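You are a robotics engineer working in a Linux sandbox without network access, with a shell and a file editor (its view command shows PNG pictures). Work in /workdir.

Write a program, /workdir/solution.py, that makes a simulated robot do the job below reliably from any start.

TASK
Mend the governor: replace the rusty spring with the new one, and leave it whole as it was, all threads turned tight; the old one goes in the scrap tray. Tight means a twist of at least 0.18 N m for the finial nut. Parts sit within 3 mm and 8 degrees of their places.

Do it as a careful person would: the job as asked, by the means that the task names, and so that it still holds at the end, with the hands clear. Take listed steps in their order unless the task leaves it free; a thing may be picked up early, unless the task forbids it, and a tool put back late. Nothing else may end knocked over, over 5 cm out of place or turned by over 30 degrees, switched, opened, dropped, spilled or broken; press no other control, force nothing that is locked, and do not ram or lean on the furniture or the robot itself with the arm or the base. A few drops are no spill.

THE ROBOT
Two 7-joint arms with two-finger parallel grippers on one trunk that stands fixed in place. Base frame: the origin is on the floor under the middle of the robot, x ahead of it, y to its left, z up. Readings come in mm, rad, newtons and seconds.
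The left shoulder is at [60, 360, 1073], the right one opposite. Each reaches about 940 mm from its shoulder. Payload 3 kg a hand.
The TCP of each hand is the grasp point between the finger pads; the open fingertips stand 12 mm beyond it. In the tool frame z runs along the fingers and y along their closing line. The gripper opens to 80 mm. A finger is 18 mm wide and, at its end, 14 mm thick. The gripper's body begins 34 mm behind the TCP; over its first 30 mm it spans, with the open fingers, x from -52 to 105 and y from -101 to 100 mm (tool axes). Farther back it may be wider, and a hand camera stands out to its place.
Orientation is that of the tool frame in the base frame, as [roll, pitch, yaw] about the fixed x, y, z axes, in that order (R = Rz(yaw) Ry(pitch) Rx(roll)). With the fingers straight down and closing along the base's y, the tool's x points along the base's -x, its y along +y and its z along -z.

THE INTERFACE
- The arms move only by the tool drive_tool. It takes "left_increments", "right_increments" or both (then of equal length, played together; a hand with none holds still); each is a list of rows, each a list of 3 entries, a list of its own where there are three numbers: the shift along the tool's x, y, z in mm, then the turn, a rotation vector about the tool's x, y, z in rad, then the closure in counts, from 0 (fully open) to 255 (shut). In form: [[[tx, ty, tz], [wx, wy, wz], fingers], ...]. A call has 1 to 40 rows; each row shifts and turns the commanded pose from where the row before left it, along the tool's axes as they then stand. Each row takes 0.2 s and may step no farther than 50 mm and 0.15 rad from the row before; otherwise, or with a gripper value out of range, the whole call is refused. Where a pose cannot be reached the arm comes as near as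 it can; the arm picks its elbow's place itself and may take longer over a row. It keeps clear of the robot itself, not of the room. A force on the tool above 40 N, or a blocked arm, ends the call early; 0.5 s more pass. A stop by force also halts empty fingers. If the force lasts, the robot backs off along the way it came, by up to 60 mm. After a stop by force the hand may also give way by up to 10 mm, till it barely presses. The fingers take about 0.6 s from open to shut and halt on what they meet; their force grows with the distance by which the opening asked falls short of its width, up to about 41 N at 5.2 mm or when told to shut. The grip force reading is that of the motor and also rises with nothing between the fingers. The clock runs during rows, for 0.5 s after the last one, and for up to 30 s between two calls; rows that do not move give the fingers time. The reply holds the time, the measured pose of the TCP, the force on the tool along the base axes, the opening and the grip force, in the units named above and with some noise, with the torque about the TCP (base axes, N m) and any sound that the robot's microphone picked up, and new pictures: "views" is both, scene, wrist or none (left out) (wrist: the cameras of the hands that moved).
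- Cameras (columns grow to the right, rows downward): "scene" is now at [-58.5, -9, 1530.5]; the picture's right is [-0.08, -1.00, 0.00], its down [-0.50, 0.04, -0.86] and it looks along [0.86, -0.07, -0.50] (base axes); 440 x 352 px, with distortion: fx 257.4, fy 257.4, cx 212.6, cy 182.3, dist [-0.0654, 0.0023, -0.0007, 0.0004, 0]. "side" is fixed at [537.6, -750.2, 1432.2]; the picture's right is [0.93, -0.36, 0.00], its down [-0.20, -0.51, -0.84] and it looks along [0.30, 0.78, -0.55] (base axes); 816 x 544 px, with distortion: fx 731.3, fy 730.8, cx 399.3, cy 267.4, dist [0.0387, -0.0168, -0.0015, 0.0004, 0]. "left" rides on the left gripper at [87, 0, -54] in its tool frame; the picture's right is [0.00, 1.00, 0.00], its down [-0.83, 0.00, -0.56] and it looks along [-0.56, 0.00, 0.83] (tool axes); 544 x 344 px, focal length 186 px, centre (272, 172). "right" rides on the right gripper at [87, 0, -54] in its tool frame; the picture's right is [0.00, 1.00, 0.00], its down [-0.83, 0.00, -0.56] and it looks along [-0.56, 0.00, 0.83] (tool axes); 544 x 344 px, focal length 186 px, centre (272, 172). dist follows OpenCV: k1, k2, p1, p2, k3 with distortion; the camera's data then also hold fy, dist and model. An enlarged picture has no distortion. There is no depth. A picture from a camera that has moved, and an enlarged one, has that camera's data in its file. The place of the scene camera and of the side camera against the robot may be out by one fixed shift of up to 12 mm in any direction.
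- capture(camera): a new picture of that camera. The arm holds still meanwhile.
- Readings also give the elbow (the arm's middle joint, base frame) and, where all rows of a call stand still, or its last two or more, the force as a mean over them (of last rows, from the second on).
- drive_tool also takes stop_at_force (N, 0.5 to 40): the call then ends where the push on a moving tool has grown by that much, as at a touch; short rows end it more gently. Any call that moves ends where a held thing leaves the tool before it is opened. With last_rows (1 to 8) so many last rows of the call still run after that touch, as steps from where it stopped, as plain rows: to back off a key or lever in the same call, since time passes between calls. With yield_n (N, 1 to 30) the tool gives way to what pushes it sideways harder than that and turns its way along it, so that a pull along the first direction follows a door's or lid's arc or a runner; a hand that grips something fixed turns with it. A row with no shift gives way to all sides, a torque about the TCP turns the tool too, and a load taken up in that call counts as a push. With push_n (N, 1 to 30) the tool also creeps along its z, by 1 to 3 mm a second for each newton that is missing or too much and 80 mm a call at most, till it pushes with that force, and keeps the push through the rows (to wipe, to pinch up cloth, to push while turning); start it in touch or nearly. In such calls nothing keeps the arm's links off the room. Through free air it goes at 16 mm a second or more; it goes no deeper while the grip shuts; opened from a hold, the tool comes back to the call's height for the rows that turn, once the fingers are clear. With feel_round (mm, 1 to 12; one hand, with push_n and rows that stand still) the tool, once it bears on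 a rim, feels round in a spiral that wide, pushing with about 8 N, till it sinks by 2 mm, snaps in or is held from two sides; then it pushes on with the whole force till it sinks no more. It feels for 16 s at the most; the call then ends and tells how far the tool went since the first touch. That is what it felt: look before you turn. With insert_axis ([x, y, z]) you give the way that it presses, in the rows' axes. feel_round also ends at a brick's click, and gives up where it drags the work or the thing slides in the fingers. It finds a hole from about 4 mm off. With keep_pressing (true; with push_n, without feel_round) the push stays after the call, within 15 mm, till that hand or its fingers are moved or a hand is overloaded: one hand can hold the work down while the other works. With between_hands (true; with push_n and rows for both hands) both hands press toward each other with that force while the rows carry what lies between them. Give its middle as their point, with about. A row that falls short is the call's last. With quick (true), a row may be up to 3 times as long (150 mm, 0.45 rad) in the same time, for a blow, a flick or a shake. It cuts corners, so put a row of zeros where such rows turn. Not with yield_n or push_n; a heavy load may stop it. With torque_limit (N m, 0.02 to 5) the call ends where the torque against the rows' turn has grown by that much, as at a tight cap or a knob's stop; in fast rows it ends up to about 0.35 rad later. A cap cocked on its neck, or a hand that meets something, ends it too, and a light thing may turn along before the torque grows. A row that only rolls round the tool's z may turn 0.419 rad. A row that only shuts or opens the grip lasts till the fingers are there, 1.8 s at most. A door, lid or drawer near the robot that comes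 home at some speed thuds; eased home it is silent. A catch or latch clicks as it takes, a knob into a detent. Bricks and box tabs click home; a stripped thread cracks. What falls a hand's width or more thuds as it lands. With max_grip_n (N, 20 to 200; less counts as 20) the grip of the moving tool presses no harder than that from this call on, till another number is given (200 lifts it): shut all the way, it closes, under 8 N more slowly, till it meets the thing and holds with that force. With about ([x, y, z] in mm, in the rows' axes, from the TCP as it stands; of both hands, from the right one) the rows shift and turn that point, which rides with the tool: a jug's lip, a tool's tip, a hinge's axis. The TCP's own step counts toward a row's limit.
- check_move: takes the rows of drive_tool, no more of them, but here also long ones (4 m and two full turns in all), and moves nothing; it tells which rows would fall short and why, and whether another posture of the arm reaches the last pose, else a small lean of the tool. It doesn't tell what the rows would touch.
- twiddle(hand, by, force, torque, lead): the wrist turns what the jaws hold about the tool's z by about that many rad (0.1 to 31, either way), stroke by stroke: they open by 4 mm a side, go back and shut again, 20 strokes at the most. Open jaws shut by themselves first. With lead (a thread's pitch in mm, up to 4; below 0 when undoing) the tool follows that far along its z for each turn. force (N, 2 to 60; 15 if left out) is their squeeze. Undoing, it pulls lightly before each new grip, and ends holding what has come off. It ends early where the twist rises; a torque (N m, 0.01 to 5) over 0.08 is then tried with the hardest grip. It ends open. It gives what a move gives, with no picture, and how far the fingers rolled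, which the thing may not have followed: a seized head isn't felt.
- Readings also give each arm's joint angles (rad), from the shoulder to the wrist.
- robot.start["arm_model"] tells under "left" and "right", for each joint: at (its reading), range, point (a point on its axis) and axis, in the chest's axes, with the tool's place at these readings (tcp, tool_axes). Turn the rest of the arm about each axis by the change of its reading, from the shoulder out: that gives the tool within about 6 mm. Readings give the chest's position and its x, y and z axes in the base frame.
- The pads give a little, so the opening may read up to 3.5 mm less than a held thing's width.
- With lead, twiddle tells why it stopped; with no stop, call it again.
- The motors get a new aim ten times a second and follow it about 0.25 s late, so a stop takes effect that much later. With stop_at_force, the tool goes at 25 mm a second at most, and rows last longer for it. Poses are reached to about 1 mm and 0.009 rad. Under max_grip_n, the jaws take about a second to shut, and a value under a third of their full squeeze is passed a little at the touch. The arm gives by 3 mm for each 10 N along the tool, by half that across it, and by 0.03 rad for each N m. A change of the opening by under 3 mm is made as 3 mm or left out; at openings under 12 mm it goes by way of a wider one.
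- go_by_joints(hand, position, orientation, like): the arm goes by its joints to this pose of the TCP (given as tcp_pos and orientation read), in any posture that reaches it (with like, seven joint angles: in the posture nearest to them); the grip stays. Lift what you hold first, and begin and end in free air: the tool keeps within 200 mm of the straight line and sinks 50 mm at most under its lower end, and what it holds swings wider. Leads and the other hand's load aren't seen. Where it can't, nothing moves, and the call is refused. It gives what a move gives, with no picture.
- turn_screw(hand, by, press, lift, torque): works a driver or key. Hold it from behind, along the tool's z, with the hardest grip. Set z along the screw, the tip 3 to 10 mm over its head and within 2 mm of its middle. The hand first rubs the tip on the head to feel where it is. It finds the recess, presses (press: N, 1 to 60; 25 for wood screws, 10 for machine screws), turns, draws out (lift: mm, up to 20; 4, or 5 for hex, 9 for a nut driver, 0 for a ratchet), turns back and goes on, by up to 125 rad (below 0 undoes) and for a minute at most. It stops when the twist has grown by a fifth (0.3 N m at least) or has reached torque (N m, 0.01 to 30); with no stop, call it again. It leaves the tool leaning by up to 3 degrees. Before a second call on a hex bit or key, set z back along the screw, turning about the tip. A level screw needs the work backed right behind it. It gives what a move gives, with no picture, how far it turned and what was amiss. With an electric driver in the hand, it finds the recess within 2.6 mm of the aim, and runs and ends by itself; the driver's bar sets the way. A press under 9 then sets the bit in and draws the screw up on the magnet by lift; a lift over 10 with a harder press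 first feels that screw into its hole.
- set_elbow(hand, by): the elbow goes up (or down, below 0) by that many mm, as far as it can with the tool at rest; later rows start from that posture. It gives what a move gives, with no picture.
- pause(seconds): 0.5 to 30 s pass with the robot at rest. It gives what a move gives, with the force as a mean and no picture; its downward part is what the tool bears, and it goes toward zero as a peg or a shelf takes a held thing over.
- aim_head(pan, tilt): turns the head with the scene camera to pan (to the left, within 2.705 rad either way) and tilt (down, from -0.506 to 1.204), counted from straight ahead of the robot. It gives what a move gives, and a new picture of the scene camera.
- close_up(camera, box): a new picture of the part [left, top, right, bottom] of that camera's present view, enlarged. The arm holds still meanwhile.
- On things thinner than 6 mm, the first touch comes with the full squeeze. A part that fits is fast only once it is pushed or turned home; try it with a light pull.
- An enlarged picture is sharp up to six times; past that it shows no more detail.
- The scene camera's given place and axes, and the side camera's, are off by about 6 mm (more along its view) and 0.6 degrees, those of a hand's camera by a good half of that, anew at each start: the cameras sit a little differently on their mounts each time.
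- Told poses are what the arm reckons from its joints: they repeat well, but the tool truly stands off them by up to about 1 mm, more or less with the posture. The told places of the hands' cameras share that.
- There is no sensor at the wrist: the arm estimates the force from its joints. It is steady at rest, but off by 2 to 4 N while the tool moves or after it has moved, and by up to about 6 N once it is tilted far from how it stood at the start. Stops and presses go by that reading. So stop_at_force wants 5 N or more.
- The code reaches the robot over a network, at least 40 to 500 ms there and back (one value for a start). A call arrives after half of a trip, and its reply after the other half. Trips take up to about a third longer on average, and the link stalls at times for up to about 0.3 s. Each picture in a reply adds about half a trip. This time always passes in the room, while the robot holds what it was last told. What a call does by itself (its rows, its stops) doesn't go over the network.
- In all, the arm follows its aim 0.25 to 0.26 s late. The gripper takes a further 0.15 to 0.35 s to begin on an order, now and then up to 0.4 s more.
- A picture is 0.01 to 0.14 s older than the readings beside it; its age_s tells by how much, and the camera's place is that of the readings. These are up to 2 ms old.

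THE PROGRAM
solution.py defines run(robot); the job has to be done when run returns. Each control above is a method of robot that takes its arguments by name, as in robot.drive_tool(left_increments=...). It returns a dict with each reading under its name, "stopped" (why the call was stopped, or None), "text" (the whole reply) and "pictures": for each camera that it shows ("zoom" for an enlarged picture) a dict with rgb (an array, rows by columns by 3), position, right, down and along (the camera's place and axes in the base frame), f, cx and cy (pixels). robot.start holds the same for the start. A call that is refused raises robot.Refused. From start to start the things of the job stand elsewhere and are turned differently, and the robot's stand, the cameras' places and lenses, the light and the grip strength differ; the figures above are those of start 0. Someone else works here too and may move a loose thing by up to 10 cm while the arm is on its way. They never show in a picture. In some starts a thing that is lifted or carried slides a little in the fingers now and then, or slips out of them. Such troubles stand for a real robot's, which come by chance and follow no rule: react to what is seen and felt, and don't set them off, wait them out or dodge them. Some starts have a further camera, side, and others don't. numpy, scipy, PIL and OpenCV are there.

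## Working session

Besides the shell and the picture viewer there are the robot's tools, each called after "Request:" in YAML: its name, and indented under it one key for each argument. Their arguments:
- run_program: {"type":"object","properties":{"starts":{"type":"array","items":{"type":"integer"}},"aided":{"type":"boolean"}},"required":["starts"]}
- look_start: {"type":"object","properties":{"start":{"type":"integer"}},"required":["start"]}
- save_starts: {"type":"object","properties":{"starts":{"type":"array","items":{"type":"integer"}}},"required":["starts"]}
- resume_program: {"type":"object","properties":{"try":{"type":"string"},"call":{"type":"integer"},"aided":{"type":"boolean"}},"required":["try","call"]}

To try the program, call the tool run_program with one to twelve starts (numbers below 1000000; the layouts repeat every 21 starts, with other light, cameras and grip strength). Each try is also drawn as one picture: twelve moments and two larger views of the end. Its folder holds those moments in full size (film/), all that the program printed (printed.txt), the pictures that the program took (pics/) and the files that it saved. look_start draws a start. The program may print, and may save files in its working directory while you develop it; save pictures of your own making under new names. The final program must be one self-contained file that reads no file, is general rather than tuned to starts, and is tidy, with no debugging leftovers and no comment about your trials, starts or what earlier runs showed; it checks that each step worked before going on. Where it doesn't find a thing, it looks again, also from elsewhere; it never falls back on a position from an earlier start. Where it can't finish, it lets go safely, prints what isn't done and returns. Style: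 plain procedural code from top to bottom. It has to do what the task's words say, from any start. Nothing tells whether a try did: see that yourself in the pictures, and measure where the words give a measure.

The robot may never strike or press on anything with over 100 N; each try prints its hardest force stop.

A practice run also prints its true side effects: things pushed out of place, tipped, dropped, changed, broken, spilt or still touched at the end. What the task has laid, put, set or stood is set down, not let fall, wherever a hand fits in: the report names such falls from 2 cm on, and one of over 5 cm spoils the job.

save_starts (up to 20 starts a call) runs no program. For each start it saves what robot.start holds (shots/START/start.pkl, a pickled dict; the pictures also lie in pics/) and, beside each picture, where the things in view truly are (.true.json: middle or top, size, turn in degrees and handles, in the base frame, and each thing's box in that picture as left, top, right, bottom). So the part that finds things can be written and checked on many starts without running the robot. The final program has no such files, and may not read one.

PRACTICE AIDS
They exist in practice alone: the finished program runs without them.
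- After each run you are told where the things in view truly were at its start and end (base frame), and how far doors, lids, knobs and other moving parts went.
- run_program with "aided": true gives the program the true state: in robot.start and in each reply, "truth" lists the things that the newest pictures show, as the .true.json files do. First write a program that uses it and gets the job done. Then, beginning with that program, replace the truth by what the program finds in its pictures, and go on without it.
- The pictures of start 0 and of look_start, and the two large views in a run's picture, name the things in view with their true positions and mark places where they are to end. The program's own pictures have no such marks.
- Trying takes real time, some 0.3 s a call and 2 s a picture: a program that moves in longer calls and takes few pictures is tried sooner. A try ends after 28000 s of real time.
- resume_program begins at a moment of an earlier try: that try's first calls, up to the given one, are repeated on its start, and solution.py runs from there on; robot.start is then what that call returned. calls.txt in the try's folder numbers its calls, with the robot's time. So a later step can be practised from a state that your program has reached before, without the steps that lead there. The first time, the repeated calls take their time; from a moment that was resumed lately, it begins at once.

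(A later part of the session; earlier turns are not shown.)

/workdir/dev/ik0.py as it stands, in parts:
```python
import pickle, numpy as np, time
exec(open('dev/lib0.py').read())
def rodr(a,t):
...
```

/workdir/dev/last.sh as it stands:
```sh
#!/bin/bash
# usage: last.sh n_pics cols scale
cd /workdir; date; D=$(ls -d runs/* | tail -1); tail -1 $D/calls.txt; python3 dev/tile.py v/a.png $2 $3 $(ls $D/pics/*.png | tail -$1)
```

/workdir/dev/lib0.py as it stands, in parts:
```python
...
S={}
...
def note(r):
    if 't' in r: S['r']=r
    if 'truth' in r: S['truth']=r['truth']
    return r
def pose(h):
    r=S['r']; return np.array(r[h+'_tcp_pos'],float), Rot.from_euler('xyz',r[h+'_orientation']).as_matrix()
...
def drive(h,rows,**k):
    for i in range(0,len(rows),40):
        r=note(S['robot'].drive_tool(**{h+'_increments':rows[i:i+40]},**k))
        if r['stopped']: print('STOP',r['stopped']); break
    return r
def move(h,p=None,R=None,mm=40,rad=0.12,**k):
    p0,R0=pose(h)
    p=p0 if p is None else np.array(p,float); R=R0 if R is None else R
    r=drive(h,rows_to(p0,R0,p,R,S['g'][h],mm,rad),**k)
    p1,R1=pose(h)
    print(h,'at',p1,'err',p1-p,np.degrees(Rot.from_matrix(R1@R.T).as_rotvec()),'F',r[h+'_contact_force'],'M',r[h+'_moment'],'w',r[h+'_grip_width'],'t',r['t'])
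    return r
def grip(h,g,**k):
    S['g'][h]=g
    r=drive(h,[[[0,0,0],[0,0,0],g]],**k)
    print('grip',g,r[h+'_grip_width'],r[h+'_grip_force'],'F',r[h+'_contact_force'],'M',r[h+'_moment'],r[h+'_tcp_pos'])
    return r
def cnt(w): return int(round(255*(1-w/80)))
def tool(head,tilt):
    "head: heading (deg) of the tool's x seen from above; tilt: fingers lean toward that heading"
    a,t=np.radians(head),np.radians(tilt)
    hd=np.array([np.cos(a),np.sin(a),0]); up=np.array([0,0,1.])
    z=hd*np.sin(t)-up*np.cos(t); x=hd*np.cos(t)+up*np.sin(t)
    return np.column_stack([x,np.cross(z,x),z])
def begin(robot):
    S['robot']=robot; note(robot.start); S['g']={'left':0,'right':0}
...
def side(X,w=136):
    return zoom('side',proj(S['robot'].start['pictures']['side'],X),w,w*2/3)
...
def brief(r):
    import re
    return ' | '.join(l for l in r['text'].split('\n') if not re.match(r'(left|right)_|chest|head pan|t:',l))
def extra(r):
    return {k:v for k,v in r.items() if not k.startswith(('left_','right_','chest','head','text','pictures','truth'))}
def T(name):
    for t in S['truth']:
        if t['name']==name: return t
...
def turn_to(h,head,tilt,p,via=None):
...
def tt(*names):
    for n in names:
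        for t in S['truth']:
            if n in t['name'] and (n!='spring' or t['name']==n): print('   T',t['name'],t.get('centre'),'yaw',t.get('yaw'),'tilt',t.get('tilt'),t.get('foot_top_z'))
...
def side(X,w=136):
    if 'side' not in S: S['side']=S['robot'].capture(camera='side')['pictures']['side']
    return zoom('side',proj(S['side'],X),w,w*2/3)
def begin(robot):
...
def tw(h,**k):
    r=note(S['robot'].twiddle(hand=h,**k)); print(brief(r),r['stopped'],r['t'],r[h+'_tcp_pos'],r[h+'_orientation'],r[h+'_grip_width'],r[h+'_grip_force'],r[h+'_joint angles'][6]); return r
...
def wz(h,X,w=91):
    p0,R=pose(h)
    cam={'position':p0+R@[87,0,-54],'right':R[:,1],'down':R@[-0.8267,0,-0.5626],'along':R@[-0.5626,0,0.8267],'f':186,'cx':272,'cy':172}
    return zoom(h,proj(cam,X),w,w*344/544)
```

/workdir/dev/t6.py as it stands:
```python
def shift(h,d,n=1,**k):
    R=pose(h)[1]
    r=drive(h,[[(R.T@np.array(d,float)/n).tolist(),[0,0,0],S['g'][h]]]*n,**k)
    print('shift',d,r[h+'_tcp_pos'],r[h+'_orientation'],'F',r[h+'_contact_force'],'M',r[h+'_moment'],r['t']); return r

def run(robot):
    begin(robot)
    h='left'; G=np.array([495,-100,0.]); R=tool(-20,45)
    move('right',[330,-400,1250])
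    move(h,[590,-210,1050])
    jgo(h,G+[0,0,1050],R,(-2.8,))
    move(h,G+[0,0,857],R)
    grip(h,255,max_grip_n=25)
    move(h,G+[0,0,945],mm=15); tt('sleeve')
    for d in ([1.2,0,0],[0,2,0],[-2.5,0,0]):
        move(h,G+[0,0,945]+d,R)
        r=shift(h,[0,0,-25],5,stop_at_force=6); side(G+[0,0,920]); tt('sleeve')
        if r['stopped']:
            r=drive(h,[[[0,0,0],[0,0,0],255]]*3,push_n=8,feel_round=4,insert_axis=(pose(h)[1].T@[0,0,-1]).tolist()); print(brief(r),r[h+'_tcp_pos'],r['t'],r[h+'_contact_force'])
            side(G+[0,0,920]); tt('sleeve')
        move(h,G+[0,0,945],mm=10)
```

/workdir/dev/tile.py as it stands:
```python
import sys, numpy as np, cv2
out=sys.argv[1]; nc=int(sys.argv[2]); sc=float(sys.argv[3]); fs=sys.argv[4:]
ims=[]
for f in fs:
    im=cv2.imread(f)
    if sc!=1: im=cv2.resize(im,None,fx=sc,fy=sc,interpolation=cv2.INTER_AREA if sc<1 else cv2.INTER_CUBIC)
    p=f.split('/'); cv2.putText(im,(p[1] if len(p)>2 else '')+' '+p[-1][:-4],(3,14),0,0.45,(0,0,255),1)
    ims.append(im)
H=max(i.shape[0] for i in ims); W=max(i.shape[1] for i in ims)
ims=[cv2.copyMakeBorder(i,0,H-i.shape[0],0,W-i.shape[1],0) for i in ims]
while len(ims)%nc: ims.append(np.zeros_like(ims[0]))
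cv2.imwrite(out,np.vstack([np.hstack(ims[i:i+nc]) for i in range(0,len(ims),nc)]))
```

```bash
cd /workdir; python3 - <<'E'
s=open('dev/t6.py').read()
open('dev/lib0.py','a').write(s[:s.index('def run')]+'''
def insert(h,G,ztop,zseat):
    move(h,G+[0,0,ztop]); 
    r=move(h,G+[0,0,ztop-22],stop_at_force=6,mm=8)
    if r['stopped']:
        r=drive(h,[[[0,0,0],[0,0,0],255]]*3,push_n=8,feel_round=4,insert_axis=(pose(h)[1].T@[0,0,-1]).tolist()); print(brief(r),r[h+'_tcp_pos'])
    p=pose(h)[0]
    return move(h,[p[0],p[1],zseat-3],stop_at_force=8,mm=10)
''')
E
sed -i "s/print(h,'at',p1,'err'.*/print(h,'at',p1,'F',r[h+'_contact_force'],'w',r[h+'_grip_width'],'t',r['t'],r.get(h+' hand fell short',''))/; s/print('STOP',r\['stopped'\])/print('STOP',r['stopped'][:60])/" dev/lib0.py
cat > dev/t7.py <<'E'
def run(robot):
    begin(robot)
    h='left'; G=np.array([495,-100,0.]); R=tool(-20,45)
    A=np.array([400.6,-200.5,0.]); B=np.array([600,-220,0.]); C=np.array([500,-215,0.]); Tr=np.array([645,-35,0.]); N=np.array([498,6,0.])
    move(h,C+[0,0,950],R); move(h,C+[0,0,770]); move(h,C+[0,0,750],stop_at_force=6); grip(h,cnt(40)); move(h,C+[0,0,950])
    move(h,G+[0,0,950],R); move(h,G+[0,0,833],R); side(G+[0,0,880],200); grip(h,255,max_grip_n=25)
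    move(h,G+[0,0,950],mm=15); wz(h,G+[0,0,945],120)
    move(h,Tr+[0,0,950]); move(h,Tr+[0,0,790],tool(-20,33)); move(h,Tr+[0,0,760],stop_at_force=6); grip(h,cnt(40)); side(Tr+[0,0,780],200); move(h,Tr+[0,0,950],R); tt('rusty')
    move(h,N+[0,0,950],R); move(h,N+[0,0,830],R); wz(h,N+[0,0,760],91); move(h,N+[0,0,761],R); grip(h,255); side(N+[0,0,780],200); move(h,N+[0,0,952],R); wz(h,N+[0,0,945],120)
    insert(h,G,952,833); grip(h,cnt(40)); move(h,G+[0,0,950],R); tt('spring')
    move(h,C+[0,0,950],R); move(h,C+[0,0,757],R); grip(h,255); move(h,C+[0,0,948],R)
    insert(h,G,948,857); grip(h,cnt(40)); move(h,G+[0,0,1000],R); tt('sleeve')
    R=tool(90,0); S['ht'][h]=(-20,45); turn_to(h,90,0,B+[0,0,1000]); move(h,B+[0,0,793],R); grip(h,255); move(h,B+[0,0,985],R)
    insert(h,G,985,913); grip(h,cnt(40)); move(h,G+[0,0,980],R); tt('head')
    move(h,A+[0,0,980],R); move(h,A+[0,0,754],R); grip(h,255); move(h,A+[0,0,950],R); wz(h,A+[0,0,945],120); move(h,G+[0,0,950],R)
    move(h,G+[0,0,925],stop_at_force=6); tt('nut'); side(G+[0,0,920])
E
cat dev/lib0.py dev/t7.py > solution.py; tail -1 runs/011_start1/calls.txt
```

```text
68 308.8 s drive_tool
```

Request:
resume_program:
  try: "runs/011_start1"
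  call: 68
  aided: true

```text
start 1: the program ran to its end; ended at 401 s after 59 calls; force stops 3, the hardest at 92 N; side effects: gv nut is still touched; picture: runs/012_start1/film.png
truly, at the start (base frame, mm): spring middle [498.0, 6.0, 754.0], turned -159.0 degrees; governor sleeve middle [495.0, -100.0, 850.0], turned -180.0 degrees; three-ball governor head middle [495.0, -105.0, 886.0], turned -180.0 degrees; finial nut middle [495.0, -100.0, 925.0], turned -180.0 degrees; rusty spring middle [495.0, -100.0, 826.0], turned -180.0 degrees; scrap tray top [645.0, -35.0, 744.0], turned -180.0 degrees; leaflet middle [488.0, -432.0, 873.0], turned -178.0 degrees; scrap tray middle [645.0, -35.0, 752.0], turned -180.0 degrees
truly, at the end (base frame, mm): spring middle [495.0, -100.0, 826.0], turned -170.0 degrees; governor sleeve middle [481.0, -231.0, 753.0], turned 128.0 degrees; three-ball governor head middle [495.0, -105.0, 866.0], turned 179.0 degrees; finial nut middle [495.0, -100.0, 932.0], turned -8.0 degrees; rusty spring middle [639.0, -32.0, 758.0], turned 177.0 degrees; scrap tray top [645.0, -35.0, 744.0], turned 180.0 degrees; peg board middle [340.0, -65.0, 750.0], turned -180.0 degrees; scrap tray middle [645.0, -35.0, 752.0], turned 180.0 degrees; red handwheel middle [760.0, -125.0, 749.0], turned -180.0 degrees; steam whistle middle [764.0, -41.0, 749.0], turned 170.0 degrees; leaflet middle [488.0, -432.0, 873.0], turned -178.0 degrees; bronze injector middle [764.0, -204.0, 749.0], turned -168.0 degrees; pressure gauge middle [764.0, 50.0, 749.0], turned -172.0 degrees; brown card box right side middle [852.0, -70.0, 741.0], turned to 0.0 degrees (shut 90.0, open 0.0); brown card box right back ear middle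 [852.0, -158.0, 741.0], turned to 0.0 degrees (shut 90.0, open 0.0); brown card box right front ear middle [852.0, 20.0, 741.0], turned to -0.0 degrees (shut 90.0, open 0.0)
truly, parts that move: brown card box right back ear turns from 90 (shut) to 0 (open) degrees: 0 at the start, 0 to 0 on the way, 0 at the end; brown card box right lid wing turns from 90 (shut) to 0 (open) degrees: 0 at the start, 0 to 0 on the way, 0 at the end; brown card box right side turns from 90 (shut) to 0 (open) degrees: 0 at the start, 0 to 0 on the way, 0 at the end; brown card box right front ear turns from 90 (shut) to 0 (open) degrees: -0 at the start, -0 to -0 on the way, -0 at the end
 1.2, -1.8] w 39.7 t 349.3 
STOP stopped in row 5 (left hand): the force on the tool passed i
left at [ 496.2 -218.1  786.4] F [-2.2, 1.8, -0.2] w 39.7 t 351.1 
grip 255 0.0 0.0 F [-2.6, 1.8, -0.7] M [-0.12, -0.29, -0.03] [496.1, -218.4, 786.7]
left at [ 499.7 -214.3  948.3] F [-0.8, 1.1, -1.7] w 0.0 t 354.9 
left at [ 494.8 -100.1  947.1] F [-0.3, 1.4, -2.1] w 0.0 t 356.3 
STOP stopped in row 3 (left hand): the force on the tool passed i
left at [495.4 -99.6 938.1] F [-0.4, 2.5, -0.7] w 0.0 t 357.6 
STOP stopped in row 3 (left hand): it sank and bears again, or is
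left joints allow a turn about the tool's z of: [2.443, -3.142] | the left tool went since the first touch: [3.8, -5.9, -5.3] | stops so far: 3, the hardest at 92 N | stopped in row 3 (left hand): it sank and bears again, or is held from two sides; the commanded pose is now the measured one [499.2, -105.7, 932.5]
STOP stopped in row 2 (left hand): the force on the tool changed 
left at [ 499.6 -106.   932. ] F [0.4, 1.3, -1.7] w 0.0 t 368.5 
grip 128 40.0 0.0 F [-0.2, 1.9, -2.1] M [-0.18, -0.12, -0.11] [499.7, -105.8, 931.9]
left at [ 494.6  -99.7 1000. ] F [-0.1, 0.8, -1.7] w 40.0 t 370.9 
   T governor sleeve [481.0, -231.0, 753.0] yaw 128.0 tilt 90 [735.0, 771.0]
left at [ 599.9 -219.9 1000.5] F [-1.2, 1.8, -0.7] w 40.0 t 376.0 
left at [ 598.8 -220.3  792.9] F [1.1, 0.9, -1.3] w 40.0 t 378.0 
grip 255 23.8 24.3 F [1.2, 1.0, -1.2] M [-0.03, 0.15, 0.01] [598.9, -220.1, 792.9]
left at [ 601.  -220.2  984.2] F [0.5, 1.2, -3.7] w 23.8 t 381.3 
left at [ 494.6 -101.2  984.8] F [0.4, 1.9, -1.7] w 23.8 t 383.8 
left at [495.2 -99.5 963.2] F [0.3, 1.5, -1.6] w 23.8 t 385.3 
left at [495.3 -99.7 909.7] F [0.1, 1.2, -1.5] w 23.8 t 388.1 
grip 128 39.8 0.0 F [-0.1, 0.2, 0.2] M [-0.11, 0.02, -0.08] [495.3, -99.7, 909.8]
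left at [ 494.4 -100.9  979.9] F [-0.4, 2.1, -2.1] w 39.8 t 390.6 
   T three-ball governor head [495.0, -105.0, 866.0] yaw 179.0 tilt 0 [840.0, 892.0]
left at [ 401.2 -199.4  980.5] F [0.9, 2.8, -0.2] w 39.8 t 392.1 
left at [ 399.7 -200.2  754.2] F [1.6, 2.4, -1.1] w 39.8 t 394.6 
grip 255 26.2 23.3 F [1.5, 2.4, -1.0] M [-0.25, 0.1, 0.0] [399.0, -200.1, 754.3]
left at [ 400.8 -199.7  949.6] F [1.5, 1.0, -2.4] w 26.2 t 397.9 
left at [ 495.5 -100.2  949.9] F [-0.1, 1.8, -1.0] w 26.2 t 399.5 
STOP stopped in row 1 (left hand): the force on the tool changed 
left at [495.1 -99.9 933.6] F [1.2, 1.3, -0.7] w 26.2 t 401.2 
   T finial nut [495.0, -100.0, 932.0] yaw -8.0 tilt 0 [919.0, 945.0]
```

```bash
/workdir/dev/last.sh 8 4 0.6; cd /workdir;  D=$(ls -d runs/* | tail -1); head -32 $D/printed.txt | cut -c1-150
```

```text
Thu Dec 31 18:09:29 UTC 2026
127 401.4 s close_up
left at [ 500.4 -213.7  949.3] F [-2.2, 2.1, -1.1] w 25.3 t 310.1 
STOP stopped in row 5 (left hand): the force on the tool passed i
left at [ 500.1 -216.3  818.7] F [-0.2, 3.0, -0.8] w 25.3 t 311.7 
STOP stopped in row 1 (left hand): the force on the tool changed 
left at [ 500.3 -216.4  817.6] F [-1.6, 2.0, -1.2] w 25.3 t 312.8 
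grip 128 40.3 0.1 F [-1.1, 0.4, 0.6] M [0.01, 0.01, -0.13] [500.3, -216.6, 817.9]
left at [ 499.8 -213.7  949.4] F [0.6, 0.1, -2.2] w 40.3 t 315.5 
left at [ 494.9 -101.1  950.1] F [-2.4, 0.5, -1.7] w 40.3 t 317.5 
left at [494.7 -99.1 833.6] F [-0.1, 0.4, -2.0] w 40.3 t 319.4 
grip 255 21.4 24.1 F [-2.8, -1.0, -1.7] M [-0.02, -0.15, 0.02] [494.2, -99.1, 833.5]
left at [496.2 -99.6 949.8] F [-2.6, 2.4, -2.7] w 21.4 t 323.9 
left at [644.7 -35.9 950.9] F [-0.6, 0.3, -1.9] w 21.4 t 325.7 
left at [645.5 -34.6 789.9] F [-0.8, 1.2, 0.4] w 21.4 t 327.4 
STOP stopped in row 1 (left hand): the force on the tool changed 
left at [645.3 -34.4 767.5] F [-1.1, 1.8, -1.2] w 21.4 t 329.4 
grip 128 40.3 0.0 F [-1.0, 1.9, -1.3] M [-0.16, -0.1, -0.01] [645.3, -34.3, 767.4]
left at [645.  -35.5 950.2] F [0.3, 0.5, -1.7] w 40.3 t 332.5 
   T rusty spring [639.0, -32.0, 758.0] yaw 177.0 tilt 0 [744.0, 772.0]
left at [498.1   5.7 949. ] F [-0.6, 1.4, -0.9] w 40.3 t 334.0 
left at [497.    5.9 830.7] F [-1.1, 1.1, -1.9] w 40.3 t 335.3 
left at [497.6   6.6 760.3] F [-2.5, 1.9, -0.2] w 40.3 t 336.5 
grip 255 21.8 23.7 F [-2.2, 1.8, -0.3] M [-0.06, -0.19, -0.03] [497.7, 6.8, 760.3]
left at [499.    5.1 951.7] F [-0.7, 2.1, -3.1] w 21.8 t 340.7 
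left at [ 495.  -100.3  951. ] F [-1.9, 0.5, -2.2] w 21.7 t 342.3 
left at [495.  -99.7 930.9] F [-2.1, 0.4, -0.5] w 21.7 t 343.8 
STOP stopped in row 2 (left hand): the force on the tool changed 
left at [ 495.1 -100.1  929.9] F [-1.6, 1.4, -0.7] w 21.7 t 344.9 
grip 128 39.7 0.1 F [-1.6, 1.5, -0.5] M [-0.07, -0.13, 0.01] [495.1, -100.2, 930.0]
left at [494.4 -99.8 950.3] F [-0.5, 0.4, -0.6] w 39.7 t 347.3 
   T spring [495.0, -100.0, 826.0] yaw -173.0 tilt 0 [812.0, 840.0]
left at [ 499.4 -214.   950.3] F [-0.4, 1.2, -1.8] w 39.7 t 349.3 
STOP stopped in row 5 (left hand): the force on the tool passed i
```

View /workdir/v/a.png

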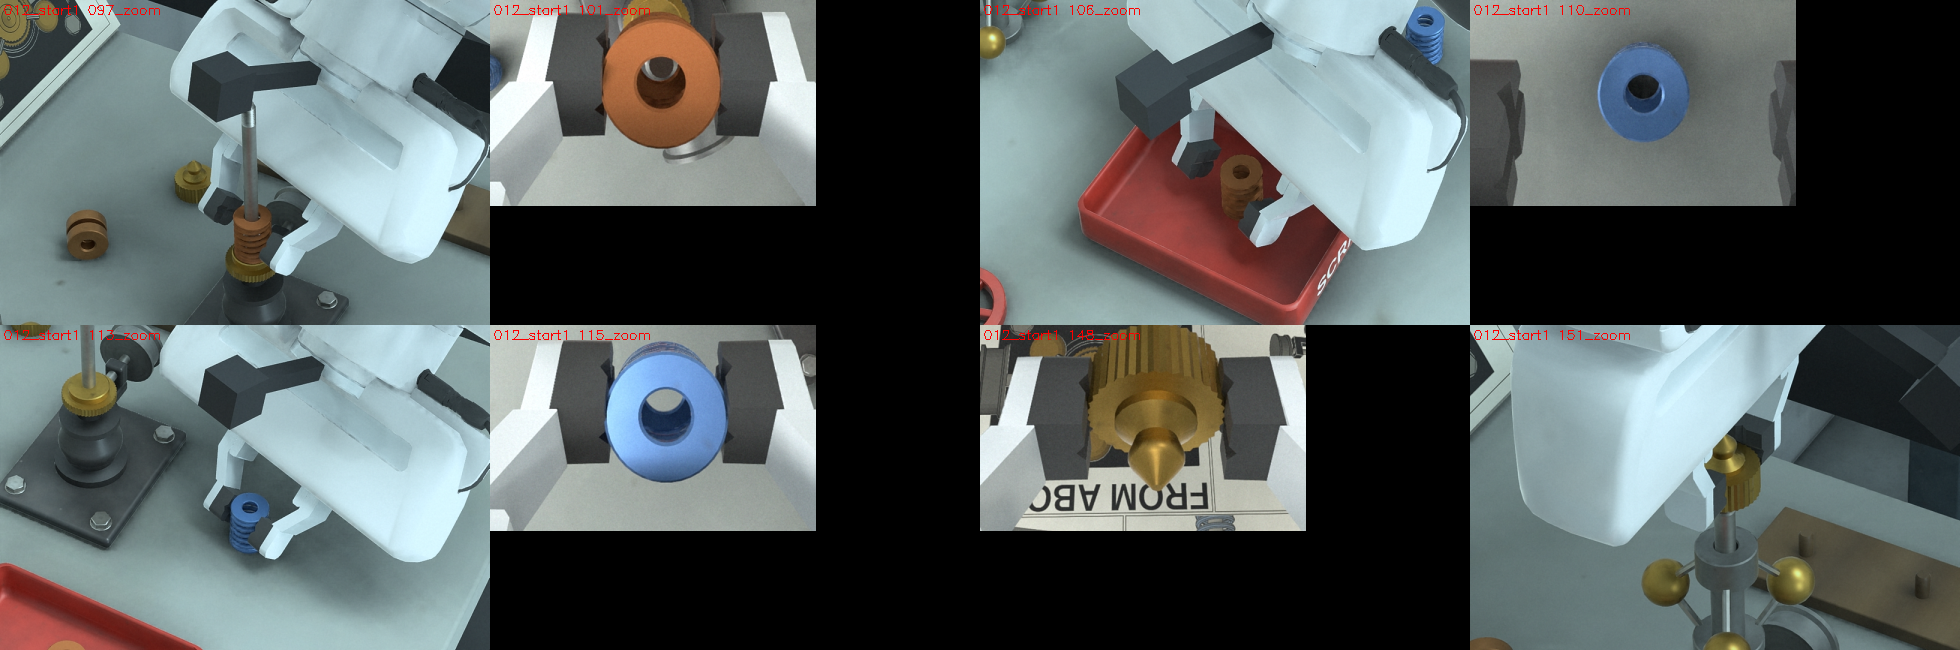

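```bash
cd /workdir; python3 - <<'E'
s=open('dev/t7.py').read()
s=s.replace("C=np.array([500,-215,0.])","C=np.array([430,55,0.])")
s=s.replace("move(h,Tr+[0,0,950]); move(h,Tr+[0,0,790],tool(-20,33))","move(h,Tr+[0,0,950]); move(h,Tr+[0,0,790],tool(-20,33),mm=20)")
s+='''    r=drive(h,[[[0,0,0],[0,0,0],255]]*3,push_n=8,feel_round=2); print(brief(r),r[h+'_tcp_pos']); tt('nut')
    r=tw(h,by=6.28,force=20,lead=1.25,torque=0.25); tt('nut')
'''
open('dev/t7.py','w').write(s)
s=open('dev/lib0.py').read()
s+='''
def insert(h,G,ztop,zseat):
    move(h,G+[0,0,ztop]); p=G
    for i in range(4):
        r=move(h,[p[0],p[1],zseat-3],stop_at_force=8,mm=10); p=pose(h)[0]
        if p[2]<zseat+2: break
        r=drive(h,[[[0,0,0],[0,0,0],255]]*3,push_n=8,feel_round=3,insert_axis=(pose(h)[1].T@[0,0,-1]).tolist()); print(brief(r),r[h+'_tcp_pos'],r['t']); p=pose(h)[0]
'''
open('dev/lib0.py','w').write(s)
E
cat dev/lib0.py dev/t7.py > solution.py
```

```text
(no output)
```

Request:
resume_program:
  try: "runs/011_start1"
  call: 68
  aided: true

```text
start 1: the program ran to its end; ended at 446 s after 65 calls; force stops 0; side effects: none; picture: runs/013_start1/film.png
truly, at the start (base frame, mm): spring middle [498.0, 6.0, 754.0], turned -159.0 degrees; governor sleeve middle [495.0, -100.0, 850.0], turned -180.0 degrees; three-ball governor head middle [495.0, -105.0, 886.0], turned -180.0 degrees; finial nut middle [495.0, -100.0, 925.0], turned -180.0 degrees; rusty spring middle [495.0, -100.0, 826.0], turned -180.0 degrees; scrap tray top [645.0, -35.0, 744.0], turned -180.0 degrees; leaflet middle [488.0, -432.0, 873.0], turned -178.0 degrees; scrap tray middle [645.0, -35.0, 752.0], turned -180.0 degrees
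truly, at the end (base frame, mm): spring middle [495.0, -100.0, 826.0], turned -160.0 degrees; governor sleeve middle [495.0, -100.0, 850.0], turned -177.0 degrees; three-ball governor head middle [495.0, -105.0, 886.0], turned 180.0 degrees; finial nut middle [495.0, -100.0, 931.0], turned -9.0 degrees; rusty spring middle [639.0, -33.0, 758.0], turned -179.0 degrees; scrap tray top [645.0, -35.0, 744.0], turned 180.0 degrees; peg board middle [340.0, -65.0, 750.0], turned -180.0 degrees; scrap tray middle [645.0, -35.0, 752.0], turned 180.0 degrees; red handwheel middle [760.0, -125.0, 749.0], turned -180.0 degrees; steam whistle middle [764.0, -41.0, 749.0], turned 170.0 degrees; leaflet middle [488.0, -432.0, 873.0], turned -178.0 degrees; bronze injector middle [764.0, -204.0, 749.0], turned -168.0 degrees; pressure gauge middle [764.0, 50.0, 749.0], turned -172.0 degrees; brown card box right side middle [852.0, -70.0, 741.0], turned to 0.0 degrees (shut 90.0, open 0.0); brown card box right back ear middle [852.0, -158.0, 741.0], turned to 0.0 degrees (shut 90.0, open 0.0); brown card box right front ear middle [852.0, 20.0, 741.0], turned to -0.0 degrees (shut 90.0, open 0.0)
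truly, parts that move: brown card box right side turns from 90 (shut) to 0 (open) degrees: 0 at the start, 0 to 0 on the way, 0 at the end; brown card box right back ear turns from 90 (shut) to 0 (open) degrees: 0 at the start, 0 to 0 on the way, 0 at the end; brown card box right front ear turns from 90 (shut) to 0 (open) degrees: -0 at the start, -0 to -0 on the way, -0 at the end; brown card box right lid wing turns from 90 (shut) to 0 (open) degrees: 0 at the start, 0 to 0 on the way, 0 at the end
7.8 
left at [ 493.9 -100.1  947.6] F [-1.6, 2.3, -1.8] w 25.4 t 379.4 
STOP stopped in row 2 (left hand): the force on the tool changed 
left at [ 494.2 -100.1  939.7] F [-2.1, 1.7, -0.7] w 25.4 t 380.9 
left joints allow a turn about the tool's z of: [2.793, -3.665] | the left tool went since the first touch: [3.2, -0.8, -80.2] [497.4, -101.1, 859.7] 390.7
left at [ 497.6 -101.1  856.5] F [-0.2, 1.6, 3.9] w 25.4 t 391.6 
grip 128 39.4 0.1 F [-0.4, 1.2, -0.5] M [-0.16, -0.1, -0.12] [497.5, -101.1, 856.5]
left at [494.2 -98.8 996.9] F [-0.5, 1.4, -2.4] w 39.4 t 394.6 
   T governor sleeve [495.0, -100.0, 850.0] yaw -177.0 tilt 0 [840.0, 860.0]
left at [ 601.1 -220.4  999.6] F [0.7, 2.6, -1.6] w 39.4 t 399.7 
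left at [ 600.4 -219.2  793.2] F [0.0, 1.0, -1.5] w 39.4 t 401.7 
grip 255 23.8 23.8 F [-0.2, 1.0, -1.3] M [-0.15, 0.04, -0.14] [600.4, -219.1, 793.2]
left at [ 601.2 -220.1  985. ] F [1.4, 0.3, -3.7] w 23.8 t 404.8 
left at [ 494.6 -100.   985.5] F [1.0, 1.3, -3.5] w 23.8 t 406.7 
STOP stopped in row 8 (left hand): the force on the tool changed 
left at [494.9 -99.4 913.3] F [0.8, 4.0, -1.5] w 23.8 t 410.6 
grip 128 39.8 0.0 F [0.2, 1.7, -1.4] M [-0.18, -0.01, -0.05] [493.8, -100.4, 913.5]
left at [495.9 -99.7 979.7] F [0.0, 1.6, -1.7] w 39.8 t 412.7 
   T three-ball governor head [495.0, -105.0, 886.0] yaw 180.0 tilt 0 [860.0, 912.0]
left at [ 400.  -200.   980.4] F [1.7, 0.7, -2.8] w 39.8 t 414.1 
left at [ 400.9 -200.8  754.1] F [-0.8, 0.9, -0.1] w 39.8 t 416.0 
grip 255 26.2 23.5 F [0.3, 1.0, -0.4] M [-0.18, 0.09, -0.05] [401.0, -200.8, 753.5]
left at [ 400.9 -199.8  949.9] F [-0.4, 1.4, -1.5] w 26.2 t 419.0 
left at [494.7 -99.8 949.7] F [0.1, 0.9, -0.5] w 26.2 t 420.6 
STOP stopped in row 1 (left hand): the force on the tool changed 
left at [ 495.1 -100.3  932.8] F [1.6, 2.7, 0.1] w 26.2 t 422.4 
   T finial nut [495.0, -100.0, 932.0] yaw -8.0 tilt 0 [919.0, 945.0]
STOP stopped in row 3 (left hand): it sank and bears again, or is
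left joints allow a turn about the tool's z of: [3.491, -2.793] | the left tool went since the first touch: [0.0, 0.0, -0.1] | stopped in row 3 (left hand): it sank and bears again, or is held from two sides; the commanded pose is now the measured one [495.1, -100.3, 932.8]
   T finial nut [495.0, -100.0, 932.0] yaw -8.0 tilt 0 [919.0, 945.0]
fingers rolled: 6.283 | strokes: 3 None 446.4 [495.1, -100.0, 931.8] [3.133, -0.007, -1.565] 41.2 0.0 -3.492
   T finial nut [495.0, -100.0, 931.0] yaw -9.0 tilt 0 [918.0, 944.0]
```

```bash
cd /workdir; D=$(ls -d runs/* | tail -1); sed -n 18,40p $D/printed.txt | cut -c1-200; tail -1 $D/calls.txt
```

```text
left at [498.3   5.5 949.5] F [0.7, 2.5, -1.4] w 39.8 t 335.9 
left at [497.9   6.1 830.2] F [-1.1, 2.1, -1.3] w 39.8 t 337.1 
left at [498.2   6.5 761.2] F [-0.4, 2.5, -1.3] w 39.8 t 338.4 
grip 255 21.6 24.2 F [-0.4, 2.8, -1.1] M [-0.23, -0.09, -0.05] [497.6, 6.1, 760.7]
left at [498.4   5.9 952.7] F [-0.6, 0.5, -2.4] w 21.6 t 341.8 
left at [ 495.2 -100.5  951.3] F [-1.1, 1.7, -2.2] w 21.6 t 343.3 
STOP stopped in row 2 (left hand): the force on the tool changed 
left at [ 495.9 -101.2  943.5] F [-1.5, 0.4, 0.0] w 21.6 t 344.7 
STOP stopped in row 3 (left hand): it sank and bears again, or is
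left joints allow a turn about the tool's z of: [2.443, -3.142] | the left tool went since the first touch: [-2.4, 0.9, -13.0] | stopped in row 3 (left hand): it sank and bears again, or is held from 
STOP stopped in row 2 (left hand): the force on the tool changed 
left at [ 493.1 -100.2  930.5] F [-0.9, 1.2, -1.0] w 21.6 t 350.7 
STOP stopped in row 3 (left hand): it sank and bears again, or is
left joints allow a turn about the tool's z of: [2.618, -3.142] | the left tool went since the first touch: [0.7, 0.0, -26.1] | stopped in row 3 (left hand): it sank and bears again, or is held from t
STOP stopped in row 1 (left hand): the force on the tool changed 
left at [ 494.1 -100.3  904.1] F [-1.1, 0.9, -0.6] w 21.6 t 356.9 
STOP stopped in row 3 (left hand): it sank and bears again, or is
left joints allow a turn about the tool's z of: [4.189, -3.665] | the left tool went since the first touch: [-0.8, 0.5, 0.0] | stopped in row 3 (left hand): it sank and bears again, or is held from tw
left at [493.4 -99.7 832.4] F [-1.4, 3.0, 3.8] w 21.6 t 368.4 
grip 128 39.6 0.2 F [-1.6, 2.2, -0.8] M [-0.09, -0.14, -0.05] [493.3, -99.7, 832.3]
left at [495.3 -99.6 948.5] F [-1.1, 1.0, -1.3] w 39.6 t 371.3 
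   T spring [495.0, -100.0, 826.0] yaw -160.0 tilt 0 [812.0, 840.0]
left at [430.2  54.5 949.7] F [-1.4, 0.1, -0.1] w 39.6 t 372.9 
133 446.4 s twiddle
```

```bash
cd /workdir; cat > dev/t8.py <<'E'
def run(robot):
    begin(robot)
    h='left'; G=np.array([495,-100,0.])
    for i in range(5):
        r=tw(h,by=31,force=20,lead=1.25,torque=0.25); tt('nut','head')
        if r['stopped']: break
    side(G+[0,0,910])
    grip(h,255,max_grip_n=200)
    q7=S['r'][h+'_joint angles'][6]
    print(brief(S['r']))
    for i in range(10):
        r=drive(h,[[[0,0,0],[0,0,0.02],255]]+[[[0,0,0],[0,0,0],255]]*2); print(r[h+'_orientation'],r[h+'_moment'],r[h+'_grip_force'],r.get('sound')); 
    side(G+[0,0,910]); tt('nut','head')
E
cat dev/lib0.py dev/t8.py > solution.py
```

```text
(no output)
```

Request:
resume_program:
  try: "runs/013_start1"
  call: 133
  aided: true

```text
start 1: the program ran to its end; ended at 594 s after 16 calls; force stops 0; side effects: gv nut is still touched; picture: runs/014_start1/film.png
truly, at the start (base frame, mm): spring middle [498.0, 6.0, 754.0], turned -159.0 degrees; governor sleeve middle [495.0, -100.0, 850.0], turned -180.0 degrees; three-ball governor head middle [495.0, -105.0, 886.0], turned -180.0 degrees; finial nut middle [495.0, -100.0, 925.0], turned -180.0 degrees; rusty spring middle [495.0, -100.0, 826.0], turned -180.0 degrees; scrap tray top [645.0, -35.0, 744.0], turned -180.0 degrees; leaflet middle [488.0, -432.0, 873.0], turned -178.0 degrees; scrap tray middle [645.0, -35.0, 752.0], turned -180.0 degrees
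truly, at the end (base frame, mm): spring middle [495.0, -100.0, 826.0], turned -161.0 degrees; governor sleeve middle [495.0, -100.0, 850.0], turned -179.0 degrees; three-ball governor head middle [495.0, -105.0, 886.0], turned 177.0 degrees; finial nut middle [495.0, -100.0, 925.0], turned 1.0 degrees; rusty spring middle [639.0, -33.0, 758.0], turned -179.0 degrees; scrap tray top [645.0, -35.0, 744.0], turned 180.0 degrees; peg board middle [340.0, -65.0, 750.0], turned -180.0 degrees; scrap tray middle [645.0, -35.0, 752.0], turned 180.0 degrees; red handwheel middle [760.0, -125.0, 749.0], turned -180.0 degrees; steam whistle middle [764.0, -41.0, 749.0], turned 170.0 degrees; leaflet middle [488.0, -432.0, 873.0], turned -178.0 degrees; bronze injector middle [764.0, -204.0, 749.0], turned -168.0 degrees; pressure gauge middle [764.0, 50.0, 749.0], turned -172.0 degrees; brown card box right side middle [852.0, -70.0, 741.0], turned to 0.0 degrees (shut 90.0, open 0.0); brown card box right back ear middle [852.0, -158.0, 741.0], turned to 0.0 degrees (shut 90.0, open 0.0); brown card box right front ear middle [852.0, 20.0, 741.0], turned to -0.0 degrees (shut 90.0, open 0.0)
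truly, parts that move: brown card box right side turns from 90 (shut) to 0 (open) degrees: 0 at the start, 0 to 0 on the way, 0 at the end; brown card box right back ear turns from 90 (shut) to 0 (open) degrees: 0 at the start, 0 to 0 on the way, 0 at the end; brown card box right front ear turns from 90 (shut) to 0 (open) degrees: -0 at the start, -0 to -0 on the way, -0 at the end; brown card box right lid wing turns from 90 (shut) to 0 (open) degrees: 0 at the start, 0 to 0 on the way, 0 at the end
fingers rolled: 15.708 | strokes: 6 None 508.7 [495.0, -99.3, 929.2] [3.129, 0.004, -1.573] 41.2 0.0 -3.505
   T finial nut [495.0, -100.0, 928.0] yaw 169.0 tilt 0 [915.0, 941.0]
   T three-ball governor head [495.0, -105.0, 886.0] yaw 180.0 tilt 0 [860.0, 912.0]
fingers rolled: 14.87 | strokes: 7 | stopped: the twist at the wrist rose to the torque asked for the twist at the wrist rose to the torque asked for 579.6 [494.7, -99.9, 926.4] [-3.131, 0.019, -0.529] 41.2 0.0 -2.545
   T finial nut [495.0, -100.0, 925.0] yaw 5.0 tilt 0 [912.0, 938.0]
   T three-ball governor head [495.0, -105.0, 886.0] yaw 180.0 tilt 0 [860.0, 912.0]
grip 255 26.0 29.9 F [1.3, 2.0, -1.4] M [-0.01, -0.01, -0.03] [494.7, -99.9, 926.4]
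left joints allow a turn about the tool's z of: [1.396, -5.061]
[-3.133, 0.019, -0.539] [-0.29, 0.24, 0.08] 30.0 None
[-3.133, 0.019, -0.557] [-0.09, 0.02, 0.24] 30.2 None
[-3.135, 0.018, -0.578] [-0.08, -0.04, 0.07] 29.9 None
[-3.135, 0.017, -0.6] [-0.5, 0.17, 0.18] 30.0 None
[-3.136, 0.017, -0.616] [-0.15, -0.1, 0.16] 29.4 None
[-3.136, 0.018, -0.639] [-0.33, 0.19, -0.05] 30.2 None
[-3.133, 0.023, -0.66] [-0.34, 0.21, 0.06] 30.4 None
[-3.134, 0.023, -0.682] [-0.47, 0.3, 0.05] 30.1 None
[-3.135, 0.023, -0.696] [-0.12, -0.01, 0.12] 30.6 None
[-3.136, 0.021, -0.721] [-0.16, -0.06, 0.09] 30.1 None
   T finial nut [495.0, -100.0, 925.0] yaw 1.0 tilt 0 [912.0, 938.0]
   T three-ball governor head [495.0, -105.0, 886.0] yaw 177.0 tilt 0 [860.0, 912.0]
```

```bash
cd /workdir; cat > dev/t9.py <<'E'
def run(robot):
    begin(robot)
    h='left'; G=np.array([495,-100,0.])
    def look(): 
        note(robot.capture(camera='scene')); tt('nut','head')
    for tq in (0.25,0.3,0.4,0.55,0.8):
        r=tw(h,by=1.5,force=20,lead=1.25,torque=tq); print(tq,extra(r)); look()
E
cat dev/lib0.py dev/t9.py > solution.py; sed -n 133,137p runs/014_start1/calls.txt
```

```text
133 446.4 s twiddle
134 508.7 s twiddle
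135 579.6 s twiddle
136 579.7 s capture
137 579.9 s close_up
```

Request:
resume_program:
  try: "runs/014_start1"
  call: 135
  aided: true

```text
start 1: the program ran to its end; ended at 688 s after 10 calls; force stops 0; side effects: none; picture: runs/015_start1/film.png
truly, at the start (base frame, mm): spring middle [498.0, 6.0, 754.0], turned -159.0 degrees; governor sleeve middle [495.0, -100.0, 850.0], turned -180.0 degrees; three-ball governor head middle [495.0, -105.0, 886.0], turned -180.0 degrees; finial nut middle [495.0, -100.0, 925.0], turned -180.0 degrees; rusty spring middle [495.0, -100.0, 826.0], turned -180.0 degrees; scrap tray top [645.0, -35.0, 744.0], turned -180.0 degrees; leaflet middle [488.0, -432.0, 873.0], turned -178.0 degrees; scrap tray middle [645.0, -35.0, 752.0], turned -180.0 degrees
truly, at the end (base frame, mm): spring middle [495.0, -100.0, 826.0], turned -161.0 degrees; governor sleeve middle [495.0, -100.0, 850.0], turned -179.0 degrees; three-ball governor head middle [495.0, -105.0, 886.0], turned 177.0 degrees; finial nut middle [495.0, -100.0, 925.0], turned 2.0 degrees; rusty spring middle [639.0, -33.0, 758.0], turned -179.0 degrees; scrap tray top [645.0, -35.0, 744.0], turned 180.0 degrees; peg board middle [340.0, -65.0, 750.0], turned -180.0 degrees; scrap tray middle [645.0, -35.0, 752.0], turned 180.0 degrees; red handwheel middle [760.0, -125.0, 749.0], turned -180.0 degrees; steam whistle middle [764.0, -41.0, 749.0], turned 170.0 degrees; leaflet middle [488.0, -432.0, 873.0], turned -178.0 degrees; bronze injector middle [764.0, -204.0, 749.0], turned -168.0 degrees; pressure gauge middle [764.0, 50.0, 749.0], turned -172.0 degrees; brown card box right side middle [852.0, -70.0, 741.0], turned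 to 0.0 degrees (shut 90.0, open 0.0); brown card box right back ear middle [852.0, -158.0, 741.0], turned to 0.0 degrees (shut 90.0, open 0.0); brown card box right front ear middle [852.0, 20.0, 741.0], turned to -0.0 degrees (shut 90.0, open 0.0)
truly, parts that move: brown card box right side turns from 90 (shut) to 0 (open) degrees: 0 at the start, 0 to 0 on the way, 0 at the end; brown card box right back ear turns from 90 (shut) to 0 (open) degrees: 0 at the start, 0 to 0 on the way, 0 at the end; brown card box right front ear turns from 90 (shut) to 0 (open) degrees: -0 at the start, -0 to -0 on the way, -0 at the end
fingers rolled: 1.501 | strokes: 4 None 611.3 [494.8, -99.6, 927.1] [3.131, 0.028, -1.03] 41.0 0.0 -3.012
0.25 {'stopped': None, 't': 611.3, 'fingers rolled': 1.501, 'strokes': 4}
   T finial nut [495.0, -100.0, 925.0] yaw 4.0 tilt 0 [912.0, 938.0]
   T three-ball governor head [495.0, -105.0, 886.0] yaw 179.0 tilt 0 [860.0, 912.0]
fingers rolled: 1.501 | strokes: 2 None 626.0 [494.6, -99.2, 927.0] [3.126, 0.021, -1.475] 40.6 0.3 -3.416
0.3 {'stopped': None, 't': 626.0, 'fingers rolled': 1.501, 'strokes': 2}
   T finial nut [495.0, -100.0, 925.0] yaw 3.0 tilt 0 [912.0, 938.0]
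   T three-ball governor head [495.0, -105.0, 886.0] yaw 179.0 tilt 0 [860.0, 912.0]
fingers rolled: 1.501 | strokes: 2 None 649.5 [495.2, -100.5, 927.3] [-3.136, 0.025, -0.885] 41.3 0.0 -2.871
0.4 {'stopped': None, 't': 649.5, 'fingers rolled': 1.501, 'strokes': 2}
   T finial nut [495.0, -100.0, 925.0] yaw 3.0 tilt 0 [912.0, 938.0]
   T three-ball governor head [495.0, -105.0, 886.0] yaw 178.0 tilt 0 [860.0, 912.0]
fingers rolled: 1.501 | strokes: 2 None 666.2 [495.0, -100.5, 927.6] [3.14, 0.026, -1.337] 41.2 0.2 -3.283
0.55 {'stopped': None, 't': 666.2, 'fingers rolled': 1.501, 'strokes': 2}
   T finial nut [495.0, -100.0, 925.0] yaw 2.0 tilt 0 [912.0, 938.0]
   T three-ball governor head [495.0, -105.0, 886.0] yaw 178.0 tilt 0 [860.0, 912.0]
fingers rolled: 1.501 | strokes: 2 None 687.8 [495.0, -100.3, 927.8] [-3.127, 0.026, -0.743] 40.6 0.1 -2.74
0.8 {'stopped': None, 't': 687.8, 'fingers rolled': 1.501, 'strokes': 2}
   T finial nut [495.0, -100.0, 925.0] yaw 2.0 tilt 0 [912.0, 938.0]
   T three-ball governor head [495.0, -105.0, 886.0] yaw 177.0 tilt 0 [860.0, 912.0]
```

```bash
cd /workdir; cat >> dev/lib0.py <<'E'
def probe(h,sign,lims,step=0.02,n=12):
    for tq in lims:
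        grip(h,255,max_grip_n=200); y0=S['r'][h+'_orientation'][2]
        r=drive(h,[[[0,0,0],[0,0,sign*step],255]]*n,torque_limit=tq)
        note(S['robot'].capture(camera='scene'))
        print('lim',tq,'rolled',round(r[h+'_orientation'][2]-y0,3),r[h+'_moment'],bool(r['stopped']),'nut',T('finial nut')['yaw'],'head',T('three-ball governor head')['yaw'])
        grip(h,cnt(34))
E
sed -i "s/^    print('grip',g,r\[h+'_grip_width'\].*/    if S.get('v',1): print('grip',g,r[h+'_grip_width'],r[h+'_grip_force'])/" dev/lib0.py
cat > dev/t10.py <<'E'
def run(robot):
    begin(robot); S['v']=0
    h='left'
    probe(h,-1,(0.06,0.1,0.14,0.18,0.22,0.26,0.3,0.35))
    print('tighten')
    probe(h,1,(0.1,0.1,0.1,0.15,0.2,0.25,0.3,0.35,0.4,0.5),0.05,8)
    print('undo')
    probe(h,-1,(0.1,0.18,0.22,0.26,0.3,0.35,0.4))
E
cat dev/lib0.py dev/t10.py > solution.py
```

```text
(no output)
```

Request:
resume_program:
  try: "runs/014_start1"
  call: 135
  aided: true

```text
start 1: the program ran to its end; ended at 690 s after 100 calls; force stops 0; side effects: none; picture: runs/016_start1/film.png
truly, at the start (base frame, mm): spring middle [498.0, 6.0, 754.0], turned -159.0 degrees; governor sleeve middle [495.0, -100.0, 850.0], turned -180.0 degrees; three-ball governor head middle [495.0, -105.0, 886.0], turned -180.0 degrees; finial nut middle [495.0, -100.0, 925.0], turned -180.0 degrees; rusty spring middle [495.0, -100.0, 826.0], turned -180.0 degrees; scrap tray top [645.0, -35.0, 744.0], turned -180.0 degrees; leaflet middle [488.0, -432.0, 873.0], turned -178.0 degrees; scrap tray middle [645.0, -35.0, 752.0], turned -180.0 degrees
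truly, at the end (base frame, mm): spring middle [495.0, -100.0, 826.0], turned -159.0 degrees; governor sleeve middle [495.0, -100.0, 850.0], turned -177.0 degrees; three-ball governor head middle [495.0, -105.0, 886.0], turned -179.0 degrees; finial nut middle [495.0, -100.0, 925.0], turned 17.0 degrees; rusty spring middle [639.0, -33.0, 758.0], turned -179.0 degrees; scrap tray top [645.0, -35.0, 744.0], turned 180.0 degrees; peg board middle [340.0, -65.0, 750.0], turned -180.0 degrees; scrap tray middle [645.0, -35.0, 752.0], turned 180.0 degrees; red handwheel middle [760.0, -125.0, 749.0], turned -180.0 degrees; steam whistle middle [764.0, -41.0, 749.0], turned 170.0 degrees; leaflet middle [488.0, -432.0, 873.0], turned -178.0 degrees; bronze injector middle [764.0, -204.0, 749.0], turned -168.0 degrees; pressure gauge middle [764.0, 50.0, 749.0], turned -172.0 degrees; brown card box right side middle [852.0, -70.0, 741.0], turned to 0.0 degrees (shut 90.0, open 0.0); brown card box right back ear middle [852.0, -158.0, 741.0], turned to 0.0 degrees (shut 90.0, open 0.0); brown card box right front ear middle [852.0, 20.0, 741.0], turned to -0.0 degrees (shut 90.0, open 0.0)
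truly, parts that move: brown card box right side turns from 90 (shut) to 0 (open) degrees: 0 at the start, 0 to 0 on the way, 0 at the end; brown card box right back ear turns from 90 (shut) to 0 (open) degrees: 0 at the start, 0 to 0 on the way, 0 at the end; brown card box right front ear turns from 90 (shut) to 0 (open) degrees: -0 at the start, -0 to -0 on the way, -0 at the end
ue nut 5.0 head 180.0
STOP stopped in row 3 (left hand): the torque grew by the amount 
lim 0.22 rolled 0.01 [-0.28, 0.08, 0.01] True nut 5.0 head 180.0
STOP stopped in row 3 (left hand): the torque grew by the amount 
lim 0.26 rolled 0.01 [-0.03, -0.03, 0.0] True nut 5.0 head -180.0
lim 0.3 rolled 0.237 [-0.15, 0.13, 0.02] False nut 19.0 head -179.0
lim 0.35 rolled 0.239 [-0.05, 0.15, -0.07] False nut 33.0 head -179.0
tighten
STOP stopped in row 8 (left hand): the torque grew by the amount 
lim 0.1 rolled -0.323 [-0.35, 0.13, -0.2] True nut 14.0 head -179.0
STOP stopped in row 4 (left hand): the torque grew by the amount 
lim 0.1 rolled -0.095 [0.08, 0.04, -0.32] True nut 10.0 head -179.0
STOP stopped in row 2 (left hand): the torque grew by the amount 
lim 0.1 rolled -0.014 [-0.09, 0.1, -0.35] True nut 9.0 head -179.0
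STOP stopped in row 3 (left hand): the torque grew by the amount 
lim 0.15 rolled -0.039 [-0.11, 0.18, -0.27] True nut 8.0 head -179.0
STOP stopped in row 3 (left hand): the torque grew by the amount 
lim 0.2 rolled -0.055 [0.0, 0.17, -0.17] True nut 6.0 head -179.0
STOP stopped in row 2 (left hand): the torque grew by the amount 
lim 0.25 rolled -0.017 [-0.05, 0.25, -0.33] True nut 5.0 head -179.0
STOP stopped in row 3 (left hand): the torque grew by the amount 
lim 0.3 rolled -0.026 [-0.15, 0.08, -0.15] True nut 4.0 head -179.0
STOP stopped in row 3 (left hand): the torque grew by the amount 
lim 0.35 rolled -0.03 [-0.22, 0.0, -0.22] True nut 4.0 head -179.0
lim 0.4 rolled -0.393 [-0.15, -0.03, -0.02] False nut 4.0 head -180.0
lim 0.5 rolled -0.391 [-0.02, 0.31, 0.09] False nut 3.0 head 179.0
undo
STOP stopped in row 2 (left hand): the torque grew by the amount 
lim 0.1 rolled 0.007 [-0.05, 0.45, -0.05] True nut 3.0 head 179.0
STOP stopped in row 3 (left hand): the torque grew by the amount 
lim 0.18 rolled 0.014 [0.01, 0.31, 0.19] True nut 3.0 head 179.0
STOP stopped in row 4 (left hand): the torque grew by the amount 
lim 0.22 rolled 0.028 [-0.05, 0.23, -0.05] True nut 3.0 head 179.0
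STOP stopped in row 3 (left hand): the torque grew by the amount 
lim 0.26 rolled 0.018 [-0.09, 0.03, 0.07] True nut 3.0 head 180.0
STOP stopped in row 3 (left hand): the torque grew by the amount 
lim 0.3 rolled 0.008 [0.0, 0.07, 0.02] True nut 3.0 head 180.0
STOP stopped in row 3 (left hand): the torque grew by the amount 
lim 0.35 rolled 0.028 [0.0, 0.13, -0.04] True nut 4.0 head 180.0
lim 0.4 rolled 0.233 [-0.11, 0.29, -0.11] False nut 17.0 head -179.0
```

```bash
cd /workdir; D=$(ls -d runs/* | tail -1); grep -v STOP $D/printed.txt | head -5;  cat > dev/t11.py <<'E'
def run(robot):
    begin(robot); S['v']=0
    h='left'
    probe(h,-1,(0.06,0.1,0.14,0.18,0.22,0.26,0.3,0.35))
E
cat dev/lib0.py dev/t11.py > solution.py
```

```text
lim 0.06 rolled 0.009 [-0.2, 0.17, -0.04] True nut 5.0 head 180.0
lim 0.1 rolled 0.011 [-0.16, 0.03, 0.11] True nut 5.0 head 180.0
lim 0.14 rolled 0.008 [-0.26, 0.2, 0.11] True nut 4.0 head 180.0
lim 0.18 rolled 0.067 [-0.09, 0.08, -0.09] True nut 5.0 head 180.0
lim 0.22 rolled 0.01 [-0.28, 0.08, 0.01] True nut 5.0 head 180.0
```

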